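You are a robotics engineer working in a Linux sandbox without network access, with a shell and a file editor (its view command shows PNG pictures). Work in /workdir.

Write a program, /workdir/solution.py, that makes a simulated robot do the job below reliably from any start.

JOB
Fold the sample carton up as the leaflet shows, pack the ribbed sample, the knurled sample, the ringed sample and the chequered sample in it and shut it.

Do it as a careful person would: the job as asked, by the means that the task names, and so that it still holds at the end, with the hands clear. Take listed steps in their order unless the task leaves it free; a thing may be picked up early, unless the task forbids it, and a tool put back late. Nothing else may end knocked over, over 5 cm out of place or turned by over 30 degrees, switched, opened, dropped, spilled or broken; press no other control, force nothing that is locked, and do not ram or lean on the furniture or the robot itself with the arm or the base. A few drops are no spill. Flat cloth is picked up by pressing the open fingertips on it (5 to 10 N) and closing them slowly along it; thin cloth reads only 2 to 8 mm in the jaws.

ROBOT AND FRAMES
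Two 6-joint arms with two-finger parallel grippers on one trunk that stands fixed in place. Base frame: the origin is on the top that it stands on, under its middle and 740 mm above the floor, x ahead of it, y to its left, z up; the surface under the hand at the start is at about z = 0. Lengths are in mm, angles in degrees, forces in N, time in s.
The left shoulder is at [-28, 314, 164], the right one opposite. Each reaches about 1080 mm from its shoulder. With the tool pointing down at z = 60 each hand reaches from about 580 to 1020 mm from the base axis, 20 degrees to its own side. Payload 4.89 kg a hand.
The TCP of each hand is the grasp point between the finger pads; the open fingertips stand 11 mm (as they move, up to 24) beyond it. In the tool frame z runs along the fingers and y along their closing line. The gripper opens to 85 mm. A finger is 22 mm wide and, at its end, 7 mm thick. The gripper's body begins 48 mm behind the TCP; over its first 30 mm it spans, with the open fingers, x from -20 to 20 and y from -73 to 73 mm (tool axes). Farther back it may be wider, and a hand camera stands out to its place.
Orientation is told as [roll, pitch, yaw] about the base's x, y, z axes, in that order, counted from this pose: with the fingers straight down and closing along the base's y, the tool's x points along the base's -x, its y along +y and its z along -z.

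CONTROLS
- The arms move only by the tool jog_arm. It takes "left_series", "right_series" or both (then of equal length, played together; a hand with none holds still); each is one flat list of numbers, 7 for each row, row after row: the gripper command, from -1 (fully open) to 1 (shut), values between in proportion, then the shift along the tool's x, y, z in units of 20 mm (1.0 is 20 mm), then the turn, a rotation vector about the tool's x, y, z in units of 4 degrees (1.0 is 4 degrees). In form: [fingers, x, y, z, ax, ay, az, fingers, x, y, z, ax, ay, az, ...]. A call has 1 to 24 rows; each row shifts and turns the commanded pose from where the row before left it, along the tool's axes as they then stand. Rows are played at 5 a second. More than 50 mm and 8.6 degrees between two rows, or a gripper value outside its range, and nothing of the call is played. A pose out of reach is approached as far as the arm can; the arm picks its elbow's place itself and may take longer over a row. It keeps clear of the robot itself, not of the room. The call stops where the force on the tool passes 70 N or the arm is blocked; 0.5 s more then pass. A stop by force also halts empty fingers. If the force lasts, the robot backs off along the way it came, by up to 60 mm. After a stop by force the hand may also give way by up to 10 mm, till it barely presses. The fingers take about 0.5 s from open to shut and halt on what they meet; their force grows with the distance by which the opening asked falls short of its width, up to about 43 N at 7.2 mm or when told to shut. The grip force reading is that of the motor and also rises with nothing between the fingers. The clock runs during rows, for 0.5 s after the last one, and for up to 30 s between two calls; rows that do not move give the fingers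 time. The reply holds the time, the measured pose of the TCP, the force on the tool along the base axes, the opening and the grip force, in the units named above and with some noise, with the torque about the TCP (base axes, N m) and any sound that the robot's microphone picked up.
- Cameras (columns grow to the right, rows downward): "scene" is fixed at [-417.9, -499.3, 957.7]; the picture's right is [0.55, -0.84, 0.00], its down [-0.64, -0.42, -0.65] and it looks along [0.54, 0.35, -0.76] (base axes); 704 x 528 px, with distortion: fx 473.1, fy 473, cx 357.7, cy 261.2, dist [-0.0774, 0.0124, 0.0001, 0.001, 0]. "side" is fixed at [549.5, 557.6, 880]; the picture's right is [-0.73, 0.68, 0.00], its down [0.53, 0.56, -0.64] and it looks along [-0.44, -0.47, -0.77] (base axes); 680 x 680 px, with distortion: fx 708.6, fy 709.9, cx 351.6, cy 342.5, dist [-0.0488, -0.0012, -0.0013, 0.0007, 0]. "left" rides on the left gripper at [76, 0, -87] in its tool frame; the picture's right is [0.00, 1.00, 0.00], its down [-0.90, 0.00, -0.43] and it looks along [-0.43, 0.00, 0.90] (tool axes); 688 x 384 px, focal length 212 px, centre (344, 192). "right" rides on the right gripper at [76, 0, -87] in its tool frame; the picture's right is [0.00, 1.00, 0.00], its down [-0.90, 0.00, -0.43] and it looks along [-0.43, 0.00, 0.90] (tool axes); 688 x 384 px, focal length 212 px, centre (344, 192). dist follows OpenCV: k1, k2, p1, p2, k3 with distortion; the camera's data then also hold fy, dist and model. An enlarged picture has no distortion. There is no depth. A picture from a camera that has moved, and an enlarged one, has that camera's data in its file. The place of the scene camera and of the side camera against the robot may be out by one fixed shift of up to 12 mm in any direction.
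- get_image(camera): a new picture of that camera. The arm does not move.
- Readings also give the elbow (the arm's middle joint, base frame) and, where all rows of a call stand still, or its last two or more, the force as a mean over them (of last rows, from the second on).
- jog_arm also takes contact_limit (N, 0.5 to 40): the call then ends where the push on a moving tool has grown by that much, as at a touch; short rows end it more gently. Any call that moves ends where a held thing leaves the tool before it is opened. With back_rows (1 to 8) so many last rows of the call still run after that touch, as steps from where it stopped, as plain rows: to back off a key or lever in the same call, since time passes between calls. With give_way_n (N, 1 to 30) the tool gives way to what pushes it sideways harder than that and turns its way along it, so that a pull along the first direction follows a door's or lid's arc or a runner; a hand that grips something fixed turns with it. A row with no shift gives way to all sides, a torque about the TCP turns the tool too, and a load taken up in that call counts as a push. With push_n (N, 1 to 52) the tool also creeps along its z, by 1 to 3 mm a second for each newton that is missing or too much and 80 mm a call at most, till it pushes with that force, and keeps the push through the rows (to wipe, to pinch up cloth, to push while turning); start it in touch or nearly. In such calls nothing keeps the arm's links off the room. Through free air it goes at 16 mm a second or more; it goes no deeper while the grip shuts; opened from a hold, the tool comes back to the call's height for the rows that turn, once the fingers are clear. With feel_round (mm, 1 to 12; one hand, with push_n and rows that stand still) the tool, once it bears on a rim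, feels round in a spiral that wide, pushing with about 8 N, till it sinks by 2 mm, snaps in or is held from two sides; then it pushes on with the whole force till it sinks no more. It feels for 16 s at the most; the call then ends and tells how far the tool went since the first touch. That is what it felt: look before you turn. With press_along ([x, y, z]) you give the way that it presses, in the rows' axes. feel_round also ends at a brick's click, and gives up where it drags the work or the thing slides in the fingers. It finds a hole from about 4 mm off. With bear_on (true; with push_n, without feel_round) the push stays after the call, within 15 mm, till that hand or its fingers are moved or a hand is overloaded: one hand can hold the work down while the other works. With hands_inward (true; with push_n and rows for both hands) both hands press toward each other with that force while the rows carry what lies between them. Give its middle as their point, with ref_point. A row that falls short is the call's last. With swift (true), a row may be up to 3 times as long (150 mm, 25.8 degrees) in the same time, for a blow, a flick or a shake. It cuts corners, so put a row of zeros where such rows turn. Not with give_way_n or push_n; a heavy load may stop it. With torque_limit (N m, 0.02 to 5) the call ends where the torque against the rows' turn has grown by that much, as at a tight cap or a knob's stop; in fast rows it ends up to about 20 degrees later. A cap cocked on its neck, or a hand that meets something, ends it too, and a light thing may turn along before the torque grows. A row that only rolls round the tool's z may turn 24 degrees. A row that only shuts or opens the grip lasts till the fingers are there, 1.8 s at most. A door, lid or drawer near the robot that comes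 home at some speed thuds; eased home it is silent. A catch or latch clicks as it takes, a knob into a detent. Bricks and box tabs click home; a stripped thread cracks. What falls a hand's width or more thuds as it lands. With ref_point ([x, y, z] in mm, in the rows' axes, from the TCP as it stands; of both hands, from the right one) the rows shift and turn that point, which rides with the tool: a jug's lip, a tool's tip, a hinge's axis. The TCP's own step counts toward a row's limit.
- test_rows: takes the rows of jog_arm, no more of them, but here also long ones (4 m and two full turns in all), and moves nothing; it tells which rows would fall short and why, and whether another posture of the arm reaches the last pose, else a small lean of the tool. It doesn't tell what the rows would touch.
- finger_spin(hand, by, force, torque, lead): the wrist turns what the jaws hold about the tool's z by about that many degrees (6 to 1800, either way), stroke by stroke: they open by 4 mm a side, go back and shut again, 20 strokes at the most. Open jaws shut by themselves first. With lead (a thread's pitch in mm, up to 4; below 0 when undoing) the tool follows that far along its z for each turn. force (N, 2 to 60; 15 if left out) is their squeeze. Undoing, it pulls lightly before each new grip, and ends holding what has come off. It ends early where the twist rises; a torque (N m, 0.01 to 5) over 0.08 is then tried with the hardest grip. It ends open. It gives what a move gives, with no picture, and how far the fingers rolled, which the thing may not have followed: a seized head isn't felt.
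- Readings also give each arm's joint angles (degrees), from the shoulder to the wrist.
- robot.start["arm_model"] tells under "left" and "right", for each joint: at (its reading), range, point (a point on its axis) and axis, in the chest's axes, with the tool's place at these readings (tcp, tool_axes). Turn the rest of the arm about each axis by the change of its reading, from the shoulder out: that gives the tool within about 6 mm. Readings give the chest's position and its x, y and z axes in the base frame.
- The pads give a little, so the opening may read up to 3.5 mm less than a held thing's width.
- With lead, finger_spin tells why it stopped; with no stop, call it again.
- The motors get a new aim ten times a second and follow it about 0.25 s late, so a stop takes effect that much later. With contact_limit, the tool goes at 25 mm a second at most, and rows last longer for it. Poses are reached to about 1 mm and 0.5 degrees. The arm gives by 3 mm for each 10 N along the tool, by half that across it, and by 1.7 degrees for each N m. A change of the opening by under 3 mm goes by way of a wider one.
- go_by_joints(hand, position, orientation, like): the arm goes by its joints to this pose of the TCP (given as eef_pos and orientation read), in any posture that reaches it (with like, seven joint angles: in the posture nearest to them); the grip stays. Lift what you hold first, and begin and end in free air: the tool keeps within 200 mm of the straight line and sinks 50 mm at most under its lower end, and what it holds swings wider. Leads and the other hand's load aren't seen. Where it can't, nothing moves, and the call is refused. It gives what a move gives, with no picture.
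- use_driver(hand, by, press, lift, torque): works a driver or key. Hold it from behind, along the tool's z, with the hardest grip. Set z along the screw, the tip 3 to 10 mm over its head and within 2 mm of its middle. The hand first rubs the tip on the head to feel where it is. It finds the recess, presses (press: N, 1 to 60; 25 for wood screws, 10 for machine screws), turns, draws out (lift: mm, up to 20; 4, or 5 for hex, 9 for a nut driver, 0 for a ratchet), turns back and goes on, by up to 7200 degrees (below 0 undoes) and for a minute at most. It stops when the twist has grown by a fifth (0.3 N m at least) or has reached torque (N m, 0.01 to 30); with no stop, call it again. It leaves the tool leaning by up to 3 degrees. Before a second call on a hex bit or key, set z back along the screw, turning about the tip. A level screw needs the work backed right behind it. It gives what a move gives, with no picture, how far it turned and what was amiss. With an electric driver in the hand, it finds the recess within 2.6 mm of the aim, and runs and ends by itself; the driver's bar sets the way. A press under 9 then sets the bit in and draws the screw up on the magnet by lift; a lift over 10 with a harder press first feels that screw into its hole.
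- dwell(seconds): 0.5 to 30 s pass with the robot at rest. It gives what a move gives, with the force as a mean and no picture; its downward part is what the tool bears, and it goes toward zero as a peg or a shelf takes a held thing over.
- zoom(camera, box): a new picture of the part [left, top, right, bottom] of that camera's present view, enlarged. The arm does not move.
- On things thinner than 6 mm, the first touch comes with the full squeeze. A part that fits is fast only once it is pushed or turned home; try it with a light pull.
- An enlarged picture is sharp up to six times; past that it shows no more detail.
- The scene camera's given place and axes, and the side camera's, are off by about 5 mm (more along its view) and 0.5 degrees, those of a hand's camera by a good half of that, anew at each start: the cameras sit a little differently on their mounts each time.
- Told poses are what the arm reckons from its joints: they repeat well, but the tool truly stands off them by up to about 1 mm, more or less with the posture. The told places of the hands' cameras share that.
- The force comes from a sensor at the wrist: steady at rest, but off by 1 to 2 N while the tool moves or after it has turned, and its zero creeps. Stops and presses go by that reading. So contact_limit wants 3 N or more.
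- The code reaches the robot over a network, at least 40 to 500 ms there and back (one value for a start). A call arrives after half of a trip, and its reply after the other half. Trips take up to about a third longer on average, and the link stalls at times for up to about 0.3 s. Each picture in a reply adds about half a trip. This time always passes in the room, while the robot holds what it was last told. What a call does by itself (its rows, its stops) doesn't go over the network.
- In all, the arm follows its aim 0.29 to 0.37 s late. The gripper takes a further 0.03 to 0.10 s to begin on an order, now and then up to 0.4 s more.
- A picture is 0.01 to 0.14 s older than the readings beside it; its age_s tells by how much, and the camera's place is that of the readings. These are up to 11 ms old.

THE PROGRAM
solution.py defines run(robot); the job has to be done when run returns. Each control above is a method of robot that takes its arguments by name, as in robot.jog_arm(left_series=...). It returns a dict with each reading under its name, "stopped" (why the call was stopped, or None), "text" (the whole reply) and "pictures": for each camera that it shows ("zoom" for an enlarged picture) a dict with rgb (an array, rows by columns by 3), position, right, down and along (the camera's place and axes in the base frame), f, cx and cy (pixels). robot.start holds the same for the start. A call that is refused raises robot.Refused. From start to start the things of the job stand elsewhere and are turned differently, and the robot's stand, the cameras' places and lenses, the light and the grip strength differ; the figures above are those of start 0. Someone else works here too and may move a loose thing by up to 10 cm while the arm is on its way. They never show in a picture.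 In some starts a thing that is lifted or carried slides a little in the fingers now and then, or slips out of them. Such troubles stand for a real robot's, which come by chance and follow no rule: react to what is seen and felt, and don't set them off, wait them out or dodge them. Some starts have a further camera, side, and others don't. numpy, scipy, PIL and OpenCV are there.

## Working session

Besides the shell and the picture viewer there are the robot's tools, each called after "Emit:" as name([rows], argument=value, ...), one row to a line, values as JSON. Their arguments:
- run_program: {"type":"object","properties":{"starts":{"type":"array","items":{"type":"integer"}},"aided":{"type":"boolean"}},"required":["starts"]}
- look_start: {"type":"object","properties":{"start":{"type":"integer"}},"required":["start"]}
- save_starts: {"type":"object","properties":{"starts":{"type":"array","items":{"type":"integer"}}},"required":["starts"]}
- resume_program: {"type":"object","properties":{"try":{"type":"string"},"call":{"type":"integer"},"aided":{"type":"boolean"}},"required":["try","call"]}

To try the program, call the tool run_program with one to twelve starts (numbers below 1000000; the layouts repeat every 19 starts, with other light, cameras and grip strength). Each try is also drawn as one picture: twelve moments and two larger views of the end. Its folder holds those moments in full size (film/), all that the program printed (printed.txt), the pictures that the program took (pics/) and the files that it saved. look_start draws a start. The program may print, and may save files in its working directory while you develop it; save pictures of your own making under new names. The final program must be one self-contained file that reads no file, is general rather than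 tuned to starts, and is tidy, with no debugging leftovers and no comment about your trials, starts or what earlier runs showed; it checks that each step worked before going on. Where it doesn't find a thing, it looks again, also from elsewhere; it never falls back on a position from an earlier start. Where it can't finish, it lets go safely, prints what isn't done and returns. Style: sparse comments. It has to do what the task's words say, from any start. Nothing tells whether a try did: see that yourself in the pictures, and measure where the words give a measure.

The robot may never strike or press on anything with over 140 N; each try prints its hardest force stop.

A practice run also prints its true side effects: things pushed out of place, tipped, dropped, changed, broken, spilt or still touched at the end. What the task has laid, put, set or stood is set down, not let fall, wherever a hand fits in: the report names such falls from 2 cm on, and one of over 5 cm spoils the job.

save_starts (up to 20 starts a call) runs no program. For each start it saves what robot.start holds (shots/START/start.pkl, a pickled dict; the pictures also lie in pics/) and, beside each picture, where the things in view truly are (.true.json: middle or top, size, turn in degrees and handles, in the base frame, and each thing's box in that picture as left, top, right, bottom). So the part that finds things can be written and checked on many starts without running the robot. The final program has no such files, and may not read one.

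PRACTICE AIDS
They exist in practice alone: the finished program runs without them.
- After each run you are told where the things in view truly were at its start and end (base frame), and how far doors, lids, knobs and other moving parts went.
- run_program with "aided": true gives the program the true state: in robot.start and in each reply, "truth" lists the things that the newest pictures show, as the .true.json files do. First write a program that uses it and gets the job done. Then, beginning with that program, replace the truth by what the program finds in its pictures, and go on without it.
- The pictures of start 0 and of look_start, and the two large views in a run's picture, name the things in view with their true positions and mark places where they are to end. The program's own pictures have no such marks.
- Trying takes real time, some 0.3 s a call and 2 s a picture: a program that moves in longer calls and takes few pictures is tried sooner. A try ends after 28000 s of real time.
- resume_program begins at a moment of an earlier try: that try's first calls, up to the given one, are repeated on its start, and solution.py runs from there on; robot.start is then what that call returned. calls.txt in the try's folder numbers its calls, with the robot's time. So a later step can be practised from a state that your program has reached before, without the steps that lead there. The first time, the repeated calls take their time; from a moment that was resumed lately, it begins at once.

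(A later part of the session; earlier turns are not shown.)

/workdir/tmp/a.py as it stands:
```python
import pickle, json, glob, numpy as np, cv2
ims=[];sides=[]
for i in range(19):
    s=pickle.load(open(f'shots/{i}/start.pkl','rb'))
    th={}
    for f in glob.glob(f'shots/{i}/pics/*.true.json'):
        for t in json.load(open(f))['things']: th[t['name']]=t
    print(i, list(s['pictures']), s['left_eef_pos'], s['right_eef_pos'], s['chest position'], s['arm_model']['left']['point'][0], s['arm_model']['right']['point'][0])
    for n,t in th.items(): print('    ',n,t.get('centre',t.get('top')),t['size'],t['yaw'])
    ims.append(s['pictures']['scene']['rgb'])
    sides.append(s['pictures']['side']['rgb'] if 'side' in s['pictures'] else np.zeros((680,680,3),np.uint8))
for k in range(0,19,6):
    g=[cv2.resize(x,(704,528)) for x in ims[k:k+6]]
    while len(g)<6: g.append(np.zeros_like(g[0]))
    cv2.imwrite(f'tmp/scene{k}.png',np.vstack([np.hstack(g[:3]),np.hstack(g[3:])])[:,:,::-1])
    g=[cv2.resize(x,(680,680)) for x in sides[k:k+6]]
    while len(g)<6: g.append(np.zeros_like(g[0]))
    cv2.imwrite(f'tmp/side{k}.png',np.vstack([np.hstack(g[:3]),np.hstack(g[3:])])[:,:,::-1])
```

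```bash
cd /workdir; sed -i "s/t\['size'\],t\['yaw'\]/t.get('size'),t.get('yaw'), t if 'size' not in t else ''/" tmp/a.py; python3 tmp/a.py
```

```text
0 ['scene', 'right', 'left', 'side'] [464.4, -92.8, 273.8] [513.9, -569.3, 275.9] [0.2, 0.1, 164.0] [60.0, 420.0, 0.0] [60.0, -420.0, 0.0]
     sample carton [20.0, 165.0, 2.0] [163.0, 173.0, 3.0] 165.0 
     ribbed sample [97.0, -279.0, 16.0] [46.0, 46.0, 18.0] -62.0 
     sample carton inside [20.0, 164.0, 3.0] [136.0, 136.0] 165.0 
     knurled sample [166.0, -246.0, 16.0] [46.0, 46.0, 18.0] -67.0 
     ringed sample [235.0, -214.0, 16.0] [46.0, 46.0, 18.0] -63.0 
     chequered sample [304.0, -182.0, 16.0] [46.0, 46.0, 18.0] -67.0 
     sample carton leaflet [410.0, 188.0, 133.0] [420.0, 193.0, 265.0] -100.0 
     sample board [199.0, -231.0, 4.0] [90.0, 316.0, 7.0] -65.0 
1 ['scene', 'right', 'left', 'side'] [557.2, 62.5, 283.3] [523.5, -452.9, 336.1] [-0.2, -0.1, 164.0] [60.0, 420.0, 0.0] [60.0, -420.0, 0.0]
     sample carton [167.0, 182.0, 2.0] [163.0, 173.0, 3.0] 150.0 
     ribbed sample [179.0, -278.0, 16.0] [46.0, 46.0, 18.0] -75.0 
     sample carton inside [166.0, 180.0, 3.0] [136.0, 136.0] 150.0 
     knurled sample [254.0, -263.0, 16.0] [46.0, 46.0, 18.0] -80.0 
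     ringed sample [328.0, -247.0, 16.0] [46.0, 46.0, 18.0] -76.0 
     chequered sample [402.0, -231.0, 16.0] [46.0, 46.0, 18.0] -80.0 
     sample carton leaflet [478.0, 69.0, 133.0] [420.0, 193.0, 265.0] -104.0 
     sample carton left front ear [316.0, 227.0, 2.0] None None {'name': 'sample carton left front ear', 'centre': [316.0, 227.0, 2.0], 'handles': [[318.0, 252.0, 2.0]], 'moves': 'turns', 'axis': [0.87, -0.49, 0.0], 'pivot': [302.0, 201.0, 2.0], 'now': -0.0, 'shut_open': [90.0, 0.0]}
     sample carton left side [260.0, 129.0, 2.0] None None {'name': 'sample carton left side', 'centre': [260.0, 129.0, 2.0], 'moves': 'turns', 'axis': [-0.49, -0.87, 0.0], 'pivot': [238.0, 142.0, 2.0], 'now': -0.0, 'shut_open': [90.0, 0.0]}
2 ['scene', 'right', 'left', 'side'] [474.5, -14.5, 292.2] [327.2, -771.8, 323.7] [-0.2, -0.2, 164.0] [60.0, 420.0, 0.0] [60.0, -420.0, 0.0]
     sample carton [72.0, 180.0, 2.0] [163.0, 173.0, 3.0] 156.0 
     ribbed sample [386.0, -244.0, 16.0] [46.0, 46.0, 18.0] 122.0 
     sample carton inside [71.0, 178.0, 3.0] [136.0, 136.0] 156.0 
     knurled sample [319.0, -281.0, 16.0] [46.0, 46.0, 18.0] 117.0 
     ringed sample [253.0, -319.0, 16.0] [46.0, 46.0, 18.0] 122.0 
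     chequered sample [187.0, -356.0, 16.0] [46.0, 46.0, 18.0] 118.0 
     sample carton leaflet [449.0, 85.0, 133.0] [420.0, 193.0, 265.0] -80.0 
     sample board [288.0, -299.0, 4.0] [90.0, 316.0, 7.0] 120.0 
     sample carton left side [170.0, 137.0, 2.0] None None {'name': 'sample carton left side', 'centre': [170.0, 137.0, 2.0], 'moves': 'turns', 'axis': [-0.4, -0.92, 0.0], 'pivot': [146.0, 147.0, 2.0], 'now': -0.0, 'shut_open': [90.0, 0.0]}
3 ['scene', 'right', 'left', 'side'] [559.6, -40.5, 317.7] [379.2, -587.3, 330.1] [0.2, 0.1, 164.0] [60.0, 420.0, 0.0] [60.0, -420.0, 0.0]
     sample carton [35.0, 168.0, 2.0] [163.0, 173.0, 3.0] -176.0 
     ribbed sample [23.0, -245.0, 16.0] [46.0, 46.0, 18.0] -97.0 
     sample carton inside [35.0, 166.0, 3.0] [136.0, 136.0] -176.0 
     knurled sample [97.0, -258.0, 16.0] [46.0, 46.0, 18.0] -102.0 
     ringed sample [172.0, -270.0, 16.0] [46.0, 46.0, 18.0] -98.0 
     chequered sample [247.0, -283.0, 16.0] [46.0, 46.0, 18.0] -101.0 
     sample carton leaflet [425.0, 103.0, 133.0] [420.0, 193.0, 265.0] -81.0 
4 ['scene', 'right', 'left', 'side'] [561.8, -1.5, 239.2] [318.3, -792.2, 239.8] [0.2, 0.0, 164.1] [60.0, 420.0, 0.0] [60.0, -420.0, 0.0]
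     sample carton [41.0, 228.0, 2.0] [163.0, 173.0, 3.0] -163.0 
     ribbed sample [238.0, -405.0, 16.0] [46.0, 46.0, 18.0] 15.0 
     sample carton inside [41.0, 226.0, 3.0] [136.0, 136.0] -163.0 
     knurled sample [221.0, -331.0, 16.0] [46.0, 46.0, 18.0] 10.0 
     ringed sample [204.0, -257.0, 16.0] [46.0, 46.0, 18.0] 15.0 
     chequered sample [188.0, -183.0, 16.0] [46.0, 46.0, 18.0] 11.0 
     sample carton leaflet [454.0, 117.0, 133.0] [420.0, 193.0, 265.0] -88.0 
     sample carton left lid wing [198.0, 42.0, 2.0] None None {'name': 'sample carton left lid wing', 'centre': [198.0, 42.0, 2.0], 'handles': [[215.0, 35.0, 2.0]], 'moves': 'turns', 'axis': [0.29, -0.96, 0.0], 'pivot': [178.0, 40.0, 2.0], 'now': 0.0, 'shut_open': [90.0, 0.0]}
5 ['scene', 'right', 'left', 'side'] [539.2, 155.0, 319.2] [488.1, -276.6, 295.6] [-0.1, -0.1, 164.0] [60.0, 420.0, 0.0] [60.0, -420.0, 0.0]
     sample carton [175.0, 230.0, 2.0] [163.0, 173.0, 3.0] 174.0 
     ribbed sample [70.0, -174.0, 16.0] [46.0, 46.0, 18.0] -119.0 
     sample carton inside [174.0, 228.0, 3.0] [136.0, 136.0] 174.0 
     knurled sample [135.0, -213.0, 16.0] [46.0, 46.0, 18.0] -124.0 
     ringed sample [200.0, -253.0, 16.0] [46.0, 46.0, 18.0] -120.0 
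     chequered sample [264.0, -293.0, 16.0] [46.0, 46.0, 18.0] -123.0 
     sample carton leaflet [480.0, 76.0, 133.0] [420.0, 193.0, 265.0] -91.0 
     sample carton left side [281.0, 219.0, 2.0] None None {'name': 'sample carton left side', 'centre': [281.0, 219.0, 2.0], 'moves': 'turns', 'axis': [-0.1, -0.99, 0.0], 'pivot': [256.0, 222.0, 2.0], 'now': -0.0, 'shut_open': [90.0, 0.0]}
     sample carton left back ear [270.0, 108.0, 2.0] None None {'name': 'sample carton left back ear', 'centre': [270.0, 108.0, 2.0], 'handles': [[258.0, 87.0, 2.0]], 'moves': 'turns', 'axis': [-0.99, 0.1, 0.0], 'pivot': [274.0, 136.0, 2.0], 'now': 0.0, 'shut_open': [90.0, 0.0]}
     sample board [166.0, -232.0, 4.0] [90.0, 316.0, 7.0] -122.0 
     sample carton left front ear [292.0, 331.0, 2.0] None None {'name': 'sample carton left front ear', 'centre': [292.0, 331.0, 2.0], 'handles': [[284.0, 355.0, 2.0]], 'moves': 'turns', 'axis': [0.99, -0.1, 0.0], 'pivot': [290.0, 302.0, 2.0], 'now': -0.0, 'shut_open': [90.0, 0.0]}
6 ['scene', 'right', 'left', 'side'] [560.3, 24.8, 262.1] [528.9, -597.8, 292.7] [0.0, 0.2, 164.0] [60.0, 420.0, 0.0] [60.0, -420.0, 0.0]
     sample carton [210.0, 164.0, 2.0] [163.0, 173.0, 3.0] 179.0 
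     ribbed sample [204.0, -254.0, 16.0] [46.0, 46.0, 18.0] -108.0 
     sample carton inside [210.0, 162.0, 3.0] [136.0, 136.0] 179.0 
     knurled sample [275.0, -280.0, 16.0] [46.0, 46.0, 18.0] -113.0 
     ringed sample [347.0, -307.0, 16.0] [46.0, 46.0, 18.0] -109.0 
     chequered sample [418.0, -334.0, 16.0] [46.0, 46.0, 18.0] -112.0 
     sample carton leaflet [453.0, 102.0, 133.0] [420.0, 193.0, 265.0] -86.0 
     sample carton left back ear [315.0, 51.0, 2.0] None None {'name': 'sample carton left back ear', 'centre': [315.0, 51.0, 2.0], 'handles': [[305.0, 29.0, 2.0]], 'moves': 'turns', 'axis': [-1.0, 0.02, 0.0], 'pivot': [316.0, 79.0, 2.0], 'now': 0.0, 'shut_open': [90.0, 0.0]}
     sample carton left lid wing [303.0, -60.0, 2.0] None None {'name': 'sample carton left lid wing', 'centre': [303.0, -60.0, 2.0], 'handles': [[318.0, -72.0, 2.0]], 'moves': 'turns', 'axis': [-0.02, -1.0, 0.0], 'pivot': [283.0, -56.0, 2.0], 'now': 0.0, 'shut_open': [90.0, 0.0]}
     sample carton left side [317.0, 162.0, 2.0] None None {'name': 'sample carton left side', 'centre': [317.0, 162.0, 2.0], 'moves': 'turns', 'axis': [-0.02, -1.0, 0.0], 'pivot': [291.0, 163.0, 2.0], 'now': -0.0, 'shut_open': [90.0, 0.0]}
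     sample carton left front ear [319.0, 275.0, 2.0] None None {'name': 'sample carton left front ear', 'centre': [319.0, 275.0, 2.0], 'handles': [[309.0, 298.0, 2.0]], 'moves': 'turns', 'axis': [1.0, -0.02, 0.0], 'pivot': [319.0, 245.0, 2.0], 'now': -0.0, 'shut_open': [90.0, 0.0]}
     sample carton back wall [208.0, 52.0, 2.0] None None {'name': 'sample carton back wall', 'centre': [208.0, 52.0, 2.0], 'moves': 'turns', 'axis': [-1.0, 0.02, 0.0], 'pivot': [209.0, 78.0, 2.0], 'now': -0.0, 'shut_open': [90.0, 0.0]}
     sample carton lid [206.0, -55.0, 2.0] None None {'name': 'sample carton lid', 'centre': [206.0, -55.0, 2.0], 'moves': 'turns', 'axis': [-1.0, 0.02, 0.0], 'pivot': [208.0, 27.0, 2.0], 'now': 0.0, 'shut_open': [90.0, 0.0]}
7 ['scene', 'right', 'left', 'side'] [474.4, -4.3, 281.1] [313.5, -785.7, 317.9] [-0.1, 0.0, 164.1] [60.0, 420.0, 0.0] [60.0, -420.0, 0.0]
     sample carton [47.0, 225.0, 2.0] [163.0, 173.0, 3.0] 151.0 
     ribbed sample [242.0, -308.0, 16.0] [46.0, 46.0, 18.0] 84.0 
     sample carton inside [46.0, 223.0, 3.0] [136.0, 136.0] 151.0 
     knurled sample [167.0, -296.0, 16.0] [46.0, 46.0, 18.0] 79.0 
     ringed sample [92.0, -284.0, 16.0] [46.0, 46.0, 18.0] 83.0 
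     chequered sample [16.0, -273.0, 16.0] [46.0, 46.0, 18.0] 79.0 
     sample carton leaflet [385.0, 34.0, 133.0] [420.0, 193.0, 265.0] -100.0 
8 ['scene', 'right', 'left', 'side'] [473.8, -33.4, 287.6] [300.1, -757.0, 253.3] [0.1, 0.0, 163.9] [60.0, 420.0, 0.0] [60.0, -420.0, 0.0]
     sample carton [89.0, 235.0, 2.0] [163.0, 173.0, 3.0] -155.0 
     ribbed sample [307.0, -166.0, 16.0] [46.0, 46.0, 18.0] 154.0 
     sample carton inside [90.0, 234.0, 3.0] [136.0, 136.0] -155.0 
     knurled sample [271.0, -233.0, 16.0] [46.0, 46.0, 18.0] 149.0 
     ringed sample [234.0, -300.0, 16.0] [46.0, 46.0, 18.0] 153.0 
     chequered sample [197.0, -366.0, 16.0] [46.0, 46.0, 18.0] 150.0 
     sample carton leaflet [400.0, 143.0, 133.0] [420.0, 193.0, 265.0] -83.0 
     sample carton left lid wing [270.0, 74.0, 2.0] None None {'name': 'sample carton left lid wing', 'centre': [270.0, 74.0, 2.0], 'handles': [[289.0, 69.0, 2.0]], 'moves': 'turns', 'axis': [0.42, -0.91, 0.0], 'pivot': [251.0, 68.0, 2.0], 'now': 0.0, 'shut_open': [90.0, 0.0], 'box': [369, 0, 437, 26]}
     sample carton lid flap [224.0, -57.0, 2.0] None None {'name': 'sample carton lid flap', 'centre': [224.0, -57.0, 2.0], 'handles': [[230.0, -70.0, 2.0]], 'moves': 'turns', 'axis': [-0.91, -0.42, 0.0], 'pivot': [215.0, -38.0, 2.0], 'now': 0.0, 'shut_open': [90.0, 0.0]}
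     sample carton lid [181.0, 36.0, 2.0] None None {'name': 'sample carton lid', 'centre': [181.0, 36.0, 2.0], 'moves': 'turns', 'axis': [-0.91, -0.42, 0.0], 'pivot': [147.0, 110.0, 2.0], 'now': 0.0, 'shut_open': [90.0, 0.0]}
     sample board [253.0, -265.0, 4.0] [90.0, 316.0, 7.0] 151.0 
     sample carton left back ear [233.0, 178.0, 2.0] None None {'name': 'sample carton left back ear', 'centre': [233.0, 178.0, 2.0], 'handles': [[233.0, 154.0, 2.0]], 'moves': 'turns', 'axis': [-0.91, -0.42, 0.0], 'pivot': [222.0, 205.0, 2.0], 'now': 0.0, 'shut_open': [90.0, 0.0]}
9 ['scene', 'right', 'left', 'side'] [474.4, 16.9, 282.9] [533.7, -425.0, 253.7] [0.1, -0.1, 163.9] [60.0, 420.0, 0.0] [60.0, -420.0, 0.0]
     sample carton [83.0, 182.0, 2.0] [163.0, 173.0, 3.0] 158.0 
     ribbed sample [190.0, -284.0, 16.0] [46.0, 46.0, 18.0] -72.0 
     sample carton inside [82.0, 180.0, 3.0] [136.0, 136.0] 158.0 
     knurled sample [263.0, -264.0, 16.0] [46.0, 46.0, 18.0] -77.0 
     ringed sample [337.0, -243.0, 16.0] [46.0, 46.0, 18.0] -73.0 
     chequered sample [410.0, -223.0, 16.0] [46.0, 46.0, 18.0] -76.0 
     sample carton leaflet [461.0, 125.0, 133.0] [420.0, 193.0, 265.0] -90.0 
     sample board [298.0, -254.0, 4.0] [90.0, 316.0, 7.0] -75.0 
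     sample carton left side [182.0, 142.0, 2.0] None None {'name': 'sample carton left side', 'centre': [182.0, 142.0, 2.0], 'moves': 'turns', 'axis': [-0.38, -0.93, 0.0], 'pivot': [158.0, 151.0, 2.0], 'now': -0.0, 'shut_open': [90.0, 0.0]}
     sample carton left back ear [140.0, 38.0, 2.0] None None {'name': 'sample carton left back ear', 'centre': [140.0, 38.0, 2.0], 'handles': [[122.0, 22.0, 2.0]], 'moves': 'turns', 'axis': [-0.93, 0.38, 0.0], 'pivot': [151.0, 64.0, 2.0], 'now': 0.0, 'shut_open': [90.0, 0.0]}
     sample carton left front ear [224.0, 246.0, 2.0] None None {'name': 'sample carton left front ear', 'centre': [224.0, 246.0, 2.0], 'handles': [[223.0, 271.0, 2.0]], 'moves': 'turns', 'axis': [0.93, -0.38, 0.0], 'pivot': [214.0, 218.0, 2.0], 'now': -0.0, 'shut_open': [90.0, 0.0]}
10 ['scene', 'right', 'left', 'side'] [561.4, -11.2, 317.4] [294.1, -756.3, 276.6] [0.2, -0.2, 164.2] [60.0, 420.0, 0.0] [60.0, -420.0, 0.0]
     sample carton [80.0, 219.0, 2.0] [163.0, 173.0, 3.0] 178.0 
     ribbed sample [272.0, -268.0, 16.0] [46.0, 46.0, 18.0] 96.0 
     sample carton inside [80.0, 217.0, 3.0] [136.0, 136.0] 178.0 
     knurled sample [196.0, -272.0, 16.0] [46.0, 46.0, 18.0] 91.0 
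     ringed sample [120.0, -276.0, 16.0] [46.0, 46.0, 18.0] 95.0 
     chequered sample [44.0, -281.0, 16.0] [46.0, 46.0, 18.0] 92.0 
     sample carton leaflet [443.0, 68.0, 133.0] [420.0, 193.0, 265.0] -72.0 
11 ['scene', 'right', 'left', 'side'] [557.9, 58.0, 287.7] [484.2, -385.8, 324.6] [0.0, 0.1, 164.0] [60.0, 420.0, 0.0] [60.0, -420.0, 0.0]
     sample carton [110.0, 233.0, 2.0] [163.0, 173.0, 3.0] 167.0 
     ribbed sample [389.0, -323.0, 16.0] [46.0, 46.0, 18.0] 64.0 
     sample carton inside [109.0, 231.0, 3.0] [136.0, 136.0] 167.0 
     knurled sample [322.0, -287.0, 16.0] [46.0, 46.0, 18.0] 59.0 
     ringed sample [256.0, -250.0, 16.0] [46.0, 46.0, 18.0] 63.0 
     chequered sample [189.0, -213.0, 16.0] [46.0, 46.0, 18.0] 59.0 
     sample carton leaflet [443.0, 93.0, 133.0] [420.0, 193.0, 265.0] -88.0 
     sample board [291.0, -269.0, 4.0] [90.0, 316.0, 7.0] 61.0 
12 ['scene', 'right', 'left', 'side'] [385.6, -47.9, 335.7] [555.7, -535.4, 256.9] [0.2, -0.1, 164.1] [60.0, 420.0, 0.0] [60.0, -420.0, 0.0]
     sample carton [72.0, 182.0, 2.0] [163.0, 173.0, 3.0] 168.0 
     ribbed sample [172.0, -270.0, 16.0] [46.0, 46.0, 18.0] -99.0 
     sample carton inside [72.0, 180.0, 3.0] [136.0, 136.0] 168.0 
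     knurled sample [247.0, -284.0, 16.0] [46.0, 46.0, 18.0] -103.0 
     ringed sample [321.0, -299.0, 16.0] [46.0, 46.0, 18.0] -99.0 
     chequered sample [396.0, -314.0, 16.0] [46.0, 46.0, 18.0] -103.0 
     sample carton leaflet [492.0, 83.0, 133.0] [420.0, 193.0, 265.0] -75.0 
     sample carton left back ear [153.0, 50.0, 2.0] None None {'name': 'sample carton left back ear', 'centre': [153.0, 50.0, 2.0], 'handles': [[138.0, 30.0, 2.0]], 'moves': 'turns', 'axis': [-0.98, 0.21, 0.0], 'pivot': [160.0, 77.0, 2.0], 'now': 0.0, 'shut_open': [90.0, 0.0]}
     sample board [282.0, -291.0, 4.0] [90.0, 316.0, 7.0] -101.0 
     sample carton left lid wing [119.0, -56.0, 2.0] None None {'name': 'sample carton left lid wing', 'centre': [119.0, -56.0, 2.0], 'handles': [[131.0, -71.0, 2.0]], 'moves': 'turns', 'axis': [-0.21, -0.98, 0.0], 'pivot': [100.0, -49.0, 2.0], 'now': 0.0, 'shut_open': [90.0, 0.0]}
     sample carton left side [177.0, 159.0, 2.0] None None {'name': 'sample carton left side', 'centre': [177.0, 159.0, 2.0], 'moves': 'turns', 'axis': [-0.21, -0.98, 0.0], 'pivot': [152.0, 164.0, 2.0], 'now': -0.0, 'shut_open': [90.0, 0.0], 'box': [419, 0, 531, 30]}
13 ['scene', 'right', 'left', 'side'] [560.6, -28.5, 325.9] [448.1, -567.2, 253.0] [-0.1, -0.1, 163.9] [60.0, 420.0, 0.0] [60.0, -420.0, 0.0]
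     sample carton [37.0, 165.0, 2.0] [163.0, 173.0, 3.0] 172.0 
     ribbed sample [307.0, -293.0, 17.0] [46.0, 46.0, 18.0] 66.0 
     sample carton inside [37.0, 164.0, 3.0] [136.0, 136.0] 172.0 
     knurled sample [239.0, -259.0, 17.0] [46.0, 46.0, 18.0] 61.0 
     ringed sample [171.0, -225.0, 17.0] [46.0, 46.0, 18.0] 65.0 
     chequered sample [103.0, -192.0, 17.0] [46.0, 46.0, 18.0] 62.0 
     sample carton leaflet [390.0, 105.0, 133.0] [420.0, 193.0, 265.0] -97.0 
14 ['scene', 'right', 'left', 'side'] [386.8, -39.1, 275.8] [569.8, -502.0, 245.4] [0.0, -0.0, 164.1] [60.0, 420.0, 0.0] [60.0, -420.0, 0.0]
     sample carton [15.0, 216.0, 2.0] [163.0, 173.0, 3.0] 173.0 
     ribbed sample [41.0, -248.0, 16.0] [46.0, 46.0, 18.0] -79.0 
     sample carton inside [15.0, 214.0, 3.0] [136.0, 136.0] 173.0 
     knurled sample [116.0, -237.0, 16.0] [46.0, 46.0, 18.0] -84.0 
     ringed sample [191.0, -226.0, 16.0] [46.0, 46.0, 18.0] -80.0 
     chequered sample [266.0, -215.0, 16.0] [46.0, 46.0, 18.0] -83.0 
     sample carton leaflet [437.0, 119.0, 133.0] [420.0, 193.0, 265.0] -100.0 
     sample carton left lid wing [86.0, -16.0, 2.0] None None {'name': 'sample carton left lid wing', 'centre': [86.0, -16.0, 2.0], 'handles': [[99.0, -30.0, 2.0]], 'moves': 'turns', 'axis': [-0.12, -0.99, 0.0], 'pivot': [66.0, -11.0, 2.0], 'now': 0.0, 'shut_open': [90.0, 0.0]}
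     sample board [151.0, -232.0, 4.0] [90.0, 316.0, 7.0] -82.0 
     sample carton left back ear [109.0, 93.0, 2.0] None None {'name': 'sample carton left back ear', 'centre': [109.0, 93.0, 2.0], 'handles': [[96.0, 72.0, 2.0]], 'moves': 'turns', 'axis': [-0.99, 0.12, 0.0], 'pivot': [113.0, 121.0, 2.0], 'now': 0.0, 'shut_open': [90.0, 0.0]}
15 ['scene', 'right', 'left', 'side'] [548.1, 123.7, 302.0] [552.0, -471.4, 284.5] [0.1, -0.1, 163.9] [60.0, 420.0, 0.0] [60.0, -420.0, 0.0]
     sample carton [171.0, 216.0, 2.0] [163.0, 173.0, 3.0] -168.0 
     ribbed sample [342.0, -255.0, 16.0] [46.0, 46.0, 18.0] 89.0 
     sample carton inside [171.0, 215.0, 3.0] [136.0, 136.0] -168.0 
     knurled sample [267.0, -250.0, 16.0] [46.0, 46.0, 18.0] 84.0 
     ringed sample [191.0, -245.0, 16.0] [46.0, 46.0, 18.0] 88.0 
     chequered sample [115.0, -241.0, 16.0] [46.0, 46.0, 18.0] 85.0 
     sample carton leaflet [426.0, 121.0, 133.0] [420.0, 193.0, 265.0] -77.0 
     sample carton left back ear [299.0, 129.0, 2.0] None None {'name': 'sample carton left back ear', 'centre': [299.0, 129.0, 2.0], 'handles': [[293.0, 106.0, 2.0]], 'moves': 'turns', 'axis': [-0.98, -0.21, 0.0], 'pivot': [294.0, 157.0, 2.0], 'now': 0.0, 'shut_open': [90.0, 0.0]}
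     sample carton left lid wing [312.0, 19.0, 2.0] None None {'name': 'sample carton left lid wing', 'centre': [312.0, 19.0, 2.0], 'handles': [[329.0, 10.0, 2.0]], 'moves': 'turns', 'axis': [0.21, -0.98, 0.0], 'pivot': [292.0, 18.0, 2.0], 'now': 0.0, 'shut_open': [90.0, 0.0]}
     sample carton left side [276.0, 239.0, 2.0] None None {'name': 'sample carton left side', 'centre': [276.0, 239.0, 2.0], 'moves': 'turns', 'axis': [0.21, -0.98, 0.0], 'pivot': [251.0, 233.0, 2.0], 'now': -0.0, 'shut_open': [90.0, 0.0]}
16 ['scene', 'right', 'left', 'side'] [474.3, 19.9, 271.6] [495.3, -485.3, 251.2] [0.1, -0.0, 164.1] [60.0, 420.0, 0.0] [60.0, -420.0, 0.0]
     sample carton [102.0, 204.0, 2.0] [163.0, 173.0, 3.0] -169.0 
     ribbed sample [4.0, -246.0, 16.0] [46.0, 46.0, 18.0] -85.0 
     sample carton inside [102.0, 202.0, 3.0] [136.0, 136.0] -169.0 
     knurled sample [80.0, -243.0, 16.0] [46.0, 46.0, 18.0] -90.0 
     ringed sample [156.0, -239.0, 16.0] [46.0, 46.0, 18.0] -85.0 
     chequered sample [232.0, -236.0, 16.0] [46.0, 46.0, 18.0] -89.0 
     sample carton leaflet [453.0, 14.0, 133.0] [420.0, 193.0, 265.0] -99.0 
     sample carton left lid wing [240.0, 5.0, 2.0] None None {'name': 'sample carton left lid wing', 'centre': [240.0, 5.0, 2.0], 'handles': [[257.0, -4.0, 2.0]], 'moves': 'turns', 'axis': [0.2, -0.98, 0.0], 'pivot': [220.0, 4.0, 2.0], 'now': 0.0, 'shut_open': [90.0, 0.0]}
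     sample carton left back ear [228.0, 115.0, 2.0] None None {'name': 'sample carton left back ear', 'centre': [228.0, 115.0, 2.0], 'handles': [[223.0, 92.0, 2.0]], 'moves': 'turns', 'axis': [-0.98, -0.2, 0.0], 'pivot': [224.0, 144.0, 2.0], 'now': 0.0, 'shut_open': [90.0, 0.0]}
     sample carton lid [145.0, -11.0, 2.0] None None {'name': 'sample carton lid', 'centre': [145.0, -11.0, 2.0], 'moves': 'turns', 'axis': [-0.98, -0.2, 0.0], 'pivot': [129.0, 69.0, 2.0], 'now': 0.0, 'shut_open': [90.0, 0.0]}
     sample carton lid flap [165.0, -111.0, 2.0] None None {'name': 'sample carton lid flap', 'centre': [165.0, -111.0, 2.0], 'handles': [[167.0, -125.0, 2.0]], 'moves': 'turns', 'axis': [-0.98, -0.2, 0.0], 'pivot': [160.0, -91.0, 2.0], 'now': 0.0, 'shut_open': [90.0, 0.0]}
     sample carton left side [207.0, 225.0, 2.0] None None {'name': 'sample carton left side', 'centre': [207.0, 225.0, 2.0], 'moves': 'turns', 'axis': [0.2, -0.98, 0.0], 'pivot': [182.0, 220.0, 2.0], 'now': -0.0, 'shut_open': [90.0, 0.0]}
     sample carton back wall [124.0, 94.0, 2.0] None None {'name': 'sample carton back wall', 'centre': [124.0, 94.0, 2.0], 'moves': 'turns', 'axis': [-0.98, -0.2, 0.0], 'pivot': [119.0, 119.0, 2.0], 'now': -0.0, 'shut_open': [90.0, 0.0]}
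17 ['scene', 'right', 'left', 'side'] [546.9, 125.5, 313.9] [573.5, -365.9, 278.7] [0.0, 0.1, 164.0] [60.0, 420.0, 0.0] [60.0, -420.0, 0.0]
     sample carton [66.0, 236.0, 2.0] [163.0, 173.0, 3.0] -146.0 
     ribbed sample [186.0, -258.0, 16.0] [46.0, 46.0, 18.0] -68.0 
     sample carton inside [67.0, 234.0, 3.0] [136.0, 136.0] -146.0 
     knurled sample [257.0, -232.0, 16.0] [46.0, 46.0, 18.0] -73.0 
     ringed sample [329.0, -206.0, 16.0] [46.0, 46.0, 18.0] -68.0 
     chequered sample [400.0, -181.0, 16.0] [46.0, 46.0, 18.0] -72.0 
     sample carton leaflet [465.0, 109.0, 133.0] [420.0, 193.0, 265.0] -91.0 
     sample carton left lid wing [270.0, 105.0, 2.0] None None {'name': 'sample carton left lid wing', 'centre': [270.0, 105.0, 2.0], 'handles': [[289.0, 103.0, 2.0]], 'moves': 'turns', 'axis': [0.56, -0.83, 0.0], 'pivot': [252.0, 96.0, 2.0], 'now': 0.0, 'shut_open': [90.0, 0.0]}
     sample board [291.0, -220.0, 4.0] [90.0, 316.0, 7.0] -70.0 
18 ['scene', 'right', 'left', 'side'] [559.7, -37.8, 309.6] [446.0, -562.1, 285.1] [0.1, -0.0, 164.1] [60.0, 420.0, 0.0] [60.0, -420.0, 0.0]
     sample carton [29.0, 201.0, 2.0] [163.0, 173.0, 3.0] -169.0 
     ribbed sample [42.0, -215.0, 16.0] [46.0, 46.0, 18.0] -103.0 
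     sample carton inside [29.0, 200.0, 3.0] [136.0, 136.0] -169.0 
     knurled sample [115.0, -235.0, 16.0] [46.0, 46.0, 18.0] -108.0 
     ringed sample [188.0, -255.0, 16.0] [46.0, 46.0, 18.0] -104.0 
     chequered sample [262.0, -276.0, 16.0] [46.0, 46.0, 18.0] -107.0 
     sample carton leaflet [450.0, 109.0, 133.0] [420.0, 193.0, 265.0] -78.0 
```

View /workdir/tmp/scene0.png

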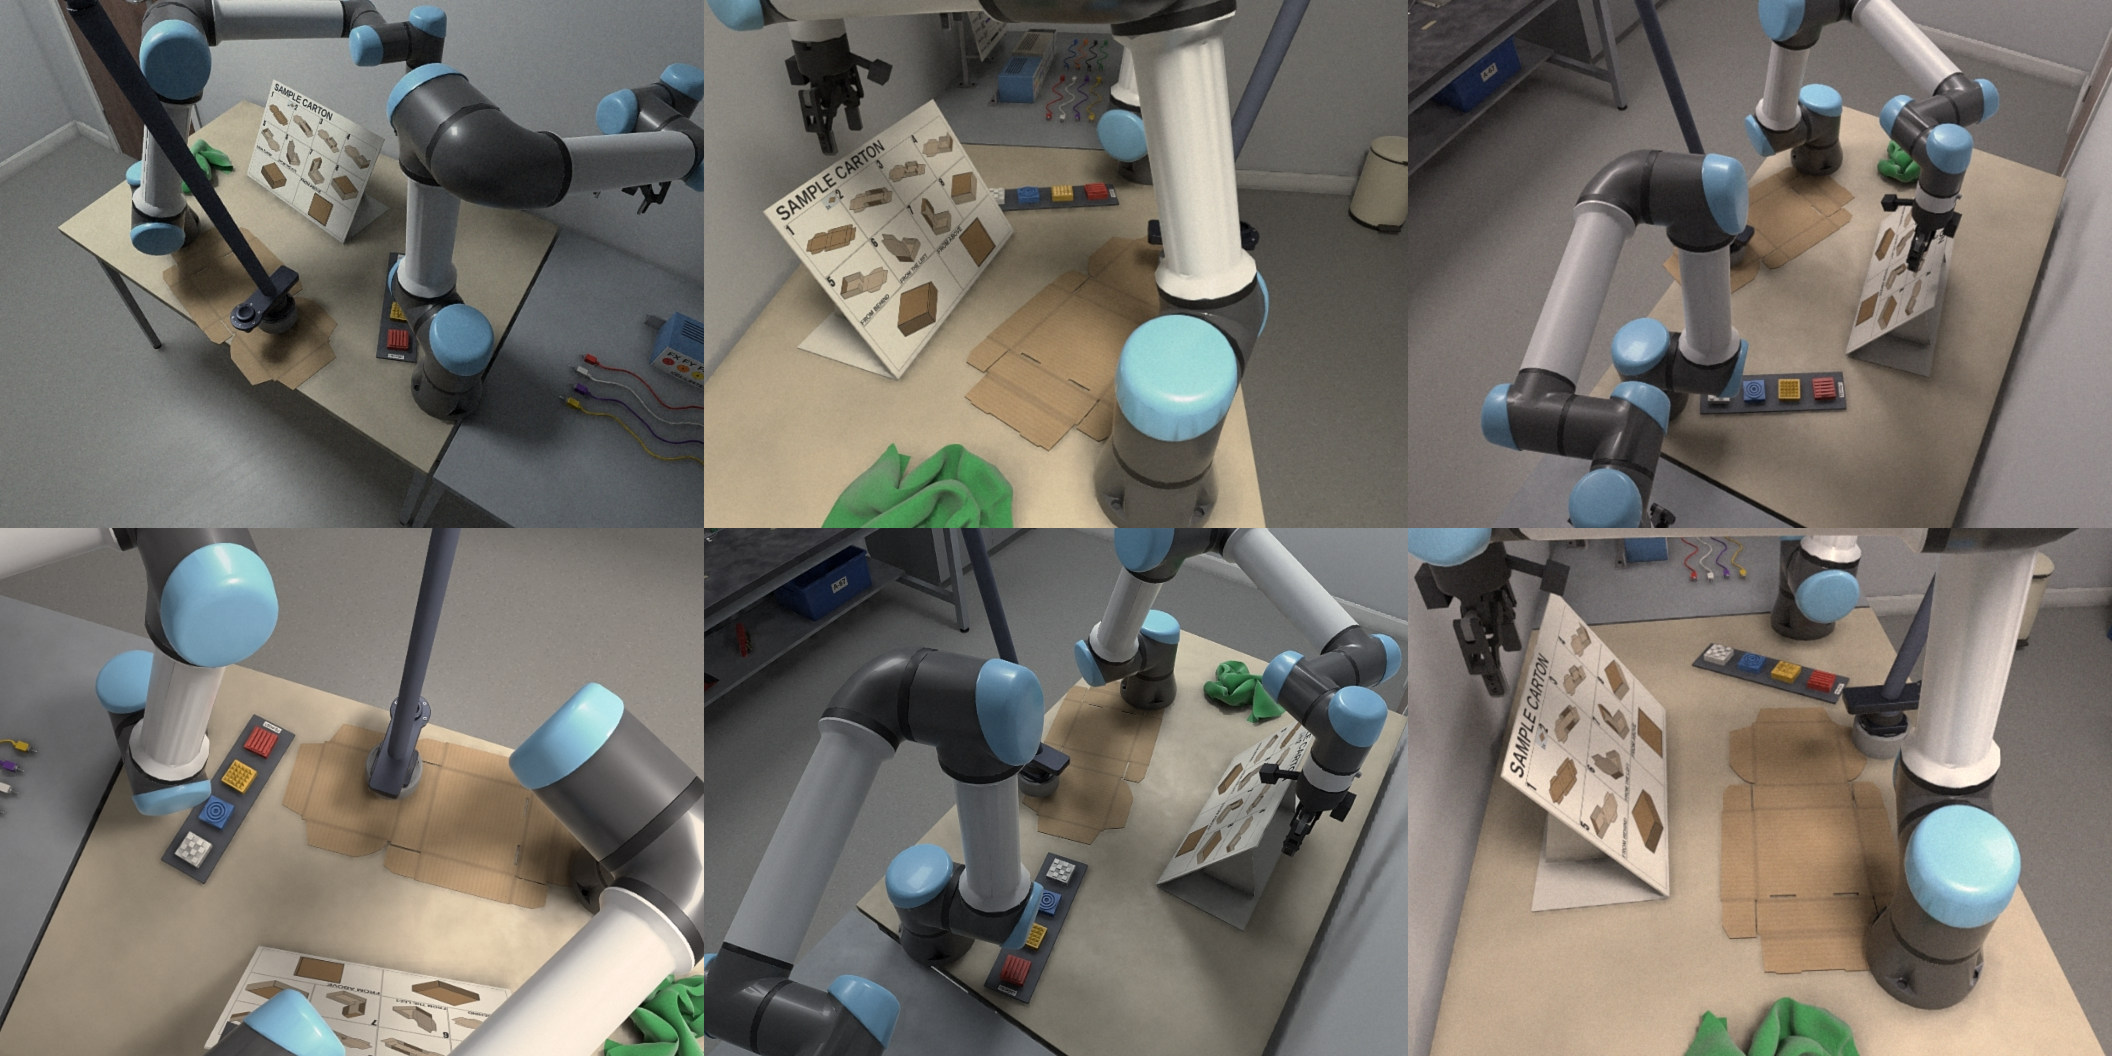

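```bash
cd /workdir; cat > solution.py <<'E'
import numpy as np, cv2
def run(robot):
    def z(cam,box,name):
        r=robot.zoom(camera=cam,box=box)
        p=r['pictures']['zoom']
        print(name,p['rgb'].shape,p['f'],p['cx'],p['cy'], r['time_s'])
        cv2.imwrite(name+'.png',p['rgb'][:,:,::-1])
    z('scene',[50,90,330,390],'z_all')
    for i,b in enumerate([[70,170,200,270],[130,110,260,210],[110,220,240,320],[180,150,310,250],[150,260,280,360],[200,195,330,295]]):
        z('scene',b,f'z_{i}')
    print([ (t['name'],t) for t in robot.start['truth'] if 'carton' in t['name']][:1])
    print([m for m in dir(robot) if not m.startswith('_')])
E
```

```text
(no output)
```

Emit:
run_program(starts=[1], aided=true)

```text
start 1: the program crashed; ended at 0 s after 1 calls; force stops 0; side effects: none; picture: runs/002_start1/film.png
truly, at the start (base frame, mm): sample carton middle [167.0, 182.0, 2.0], turned 150.0 degrees; ribbed sample middle [179.0, -278.0, 16.0], turned -75.0 degrees; sample carton inside top [166.0, 180.0, 3.0], turned 150.0 degrees; knurled sample middle [254.0, -263.0, 16.0], turned -80.0 degrees; ringed sample middle [328.0, -247.0, 16.0], turned -76.0 degrees; chequered sample middle [402.0, -231.0, 16.0], turned -80.0 degrees; sample carton leaflet middle [478.0, 69.0, 133.0], turned -104.0 degrees; sample carton left front ear middle [316.0, 227.0, 2.0], turned to -0.0 degrees (shut 90.0, open 0.0); sample carton left side middle [260.0, 129.0, 2.0], turned to -0.0 degrees (shut 90.0, open 0.0)
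truly, at the end (base frame, mm): sample carton middle [167.0, 182.0, 2.0], turned 150.0 degrees; ribbed sample middle [179.0, -278.0, 16.0], turned -75.0 degrees; sample carton inside top [166.0, 180.0, 3.0], turned 150.0 degrees; knurled sample middle [254.0, -263.0, 16.0], turned -80.0 degrees; ringed sample middle [328.0, -247.0, 16.0], turned -76.0 degrees; chequered sample middle [402.0, -231.0, 16.0], turned -80.0 degrees; sample carton leaflet middle [478.0, 69.0, 133.0], turned -104.0 degrees; sample carton left front ear middle [316.0, 227.0, 2.0], turned to -0.0 degrees (shut 90.0, open 0.0); sample carton left side middle [260.0, 129.0, 2.0], turned to -0.0 degrees (shut 90.0, open 0.0)
truly, parts that move: sample carton left front ear turns from 90 (shut) to 0 (open) degrees: -0 at the start, -0 to -0 on the way, -0 at the end; sample carton left side turns from 90 (shut) to 0 (open) degrees: -0 at the start, -0 to -0 on the way, -0 at the end
Traceback (most recent call last):
  File "solution.py", line 8, in run
    z('scene',[50,90,330,390],'z_all')
    ~^^^^^^^^^^^^^^^^^^^^^^^^^^^^^^^^^
  File "solution.py", line 6, in z
    print(name,p['rgb'].shape,p['f'],p['cx'],p['cy'], r['time_s'])
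                                                      ~^^^^^^^^^^
KeyError: 'time_s'
```

```bash
cd /workdir; sed -i "s/, r\['time_s'\])/, list(r))/" solution.py
```

```text
(no output)
```

Emit:
run_program(starts=[1], aided=true)

```text
start 1: the program ran to its end; ended at 1 s after 7 calls; force stops 0; side effects: none; picture: runs/003_start1/film.png
truly, at the start (base frame, mm): sample carton middle [167.0, 182.0, 2.0], turned 150.0 degrees; ribbed sample middle [179.0, -278.0, 16.0], turned -75.0 degrees; sample carton inside top [166.0, 180.0, 3.0], turned 150.0 degrees; knurled sample middle [254.0, -263.0, 16.0], turned -80.0 degrees; ringed sample middle [328.0, -247.0, 16.0], turned -76.0 degrees; chequered sample middle [402.0, -231.0, 16.0], turned -80.0 degrees; sample carton leaflet middle [478.0, 69.0, 133.0], turned -104.0 degrees; sample carton left front ear middle [316.0, 227.0, 2.0], turned to -0.0 degrees (shut 90.0, open 0.0); sample carton left side middle [260.0, 129.0, 2.0], turned to -0.0 degrees (shut 90.0, open 0.0)
truly, at the end (base frame, mm): sample carton middle [167.0, 182.0, 2.0], turned 150.0 degrees; ribbed sample middle [179.0, -278.0, 16.0], turned -75.0 degrees; sample carton inside top [166.0, 180.0, 3.0], turned 150.0 degrees; knurled sample middle [254.0, -263.0, 16.0], turned -80.0 degrees; ringed sample middle [328.0, -247.0, 16.0], turned -76.0 degrees; chequered sample middle [402.0, -231.0, 16.0], turned -80.0 degrees; sample carton leaflet middle [478.0, 69.0, 133.0], turned -104.0 degrees; sample carton left front ear middle [316.0, 227.0, 2.0], turned to -0.0 degrees (shut 90.0, open 0.0); sample carton left side middle [260.0, 129.0, 2.0], turned to -0.0 degrees (shut 90.0, open 0.0)
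truly, parts that move: sample carton left front ear turns from 90 (shut) to 0 (open) degrees: -0 at the start, -0 to -0 on the way, -0 at the end; sample carton left side turns from 90 (shut) to 0 (open) degrees: -0 at the start, -0 to -0 on the way, -0 at the end
z_all (525, 704, 3) 929.8 645.0 299.8 ['stopped', 'text', '1.69 times; it has an f, cx and cy of its own', 'truth', 'pictures']
z_0 (525, 704, 3) 2809.2 1513.4 478.5 ['stopped', 'text', '5.12 times; it has an f, cx and cy of its own', 'truth', 'pictures']
z_1 (525, 704, 3) 2797.4 1194.1 786.5 ['stopped', 'text', '5.10 times; it has an f, cx and cy of its own', 'truth', 'pictures']
z_2 (525, 704, 3) 2830.7 1307.1 216.0 ['stopped', 'text', '5.16 times; it has an f, cx and cy of its own', 'truth', 'pictures']
z_3 (525, 704, 3) 2840.4 940.9 582.6 ['stopped', 'text', '5.17 times; it has an f, cx and cy of its own', 'truth', 'pictures']
z_4 (525, 704, 3) 2840.4 1098.7 6.2 ['stopped', 'text', '5.17 times; it has an f, cx and cy of its own', 'truth', 'pictures']
z_5 (525, 704, 3) 2857.5 837.8 347.7 ['stopped', 'text', '5.21 times; it has an f, cx and cy of its own', 'truth', 'pictures']
[('sample carton', {'name': 'sample carton', 'centre': [167.0, 182.0, 2.0], 'size': [163.0, 173.0, 3.0], 'yaw': 150.0, 'tilt': 0, 'foot_top_z': [0.0, 3.0]})]
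['Refused', 'start']
```

```bash
cd /workdir; ls runs/*; cat runs/003*/printed.txt | cut -c1-600
```

```text
runs/002_start1:
calls.txt
film
film.png
pics
printed.txt
solution.py

runs/003_start1:
calls.txt
film
film.png
pics
printed.txt
solution.py
z_0.png
z_1.png
z_2.png
z_3.png
z_4.png
z_5.png
z_all.png
z_all (525, 704, 3) 929.8 645.0 299.8 ['stopped', 'text', '1.69 times; it has an f, cx and cy of its own', 'truth', 'pictures']
z_0 (525, 704, 3) 2809.2 1513.4 478.5 ['stopped', 'text', '5.12 times; it has an f, cx and cy of its own', 'truth', 'pictures']
z_1 (525, 704, 3) 2797.4 1194.1 786.5 ['stopped', 'text', '5.10 times; it has an f, cx and cy of its own', 'truth', 'pictures']
z_2 (525, 704, 3) 2830.7 1307.1 216.0 ['stopped', 'text', '5.16 times; it has an f, cx and cy of its own', 'truth', 'pictures']
z_3 (525, 704, 3) 2840.4 940.9 582.6 ['stopped', 'text', '5.17 times; it has an f, cx and cy of its own', 'truth', 'pictures']
z_4 (525, 704, 3) 2840.4 1098.7 6.2 ['stopped', 'text', '5.17 times; it has an f, cx and cy of its own', 'truth', 'pictures']
z_5 (525, 704, 3) 2857.5 837.8 347.7 ['stopped', 'text', '5.21 times; it has an f, cx and cy of its own', 'truth', 'pictures']
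[('sample carton', {'name': 'sample carton', 'centre': [167.0, 182.0, 2.0], 'size': [163.0, 173.0, 3.0], 'yaw': 150.0, 'tilt': 0, 'foot_top_z': [0.0, 3.0]})]
['Refused', 'start']
```

```bash
cd /workdir; python3 -c "
import cv2,numpy as np
g=[cv2.imread(f'runs/003_start1/z_{i}.png') for i in range(6)]
cv2.imwrite('tmp/v.png',np.vstack([np.hstack(g[:3]),np.hstack(g[3:])]))"
```

```text
(no output)
```

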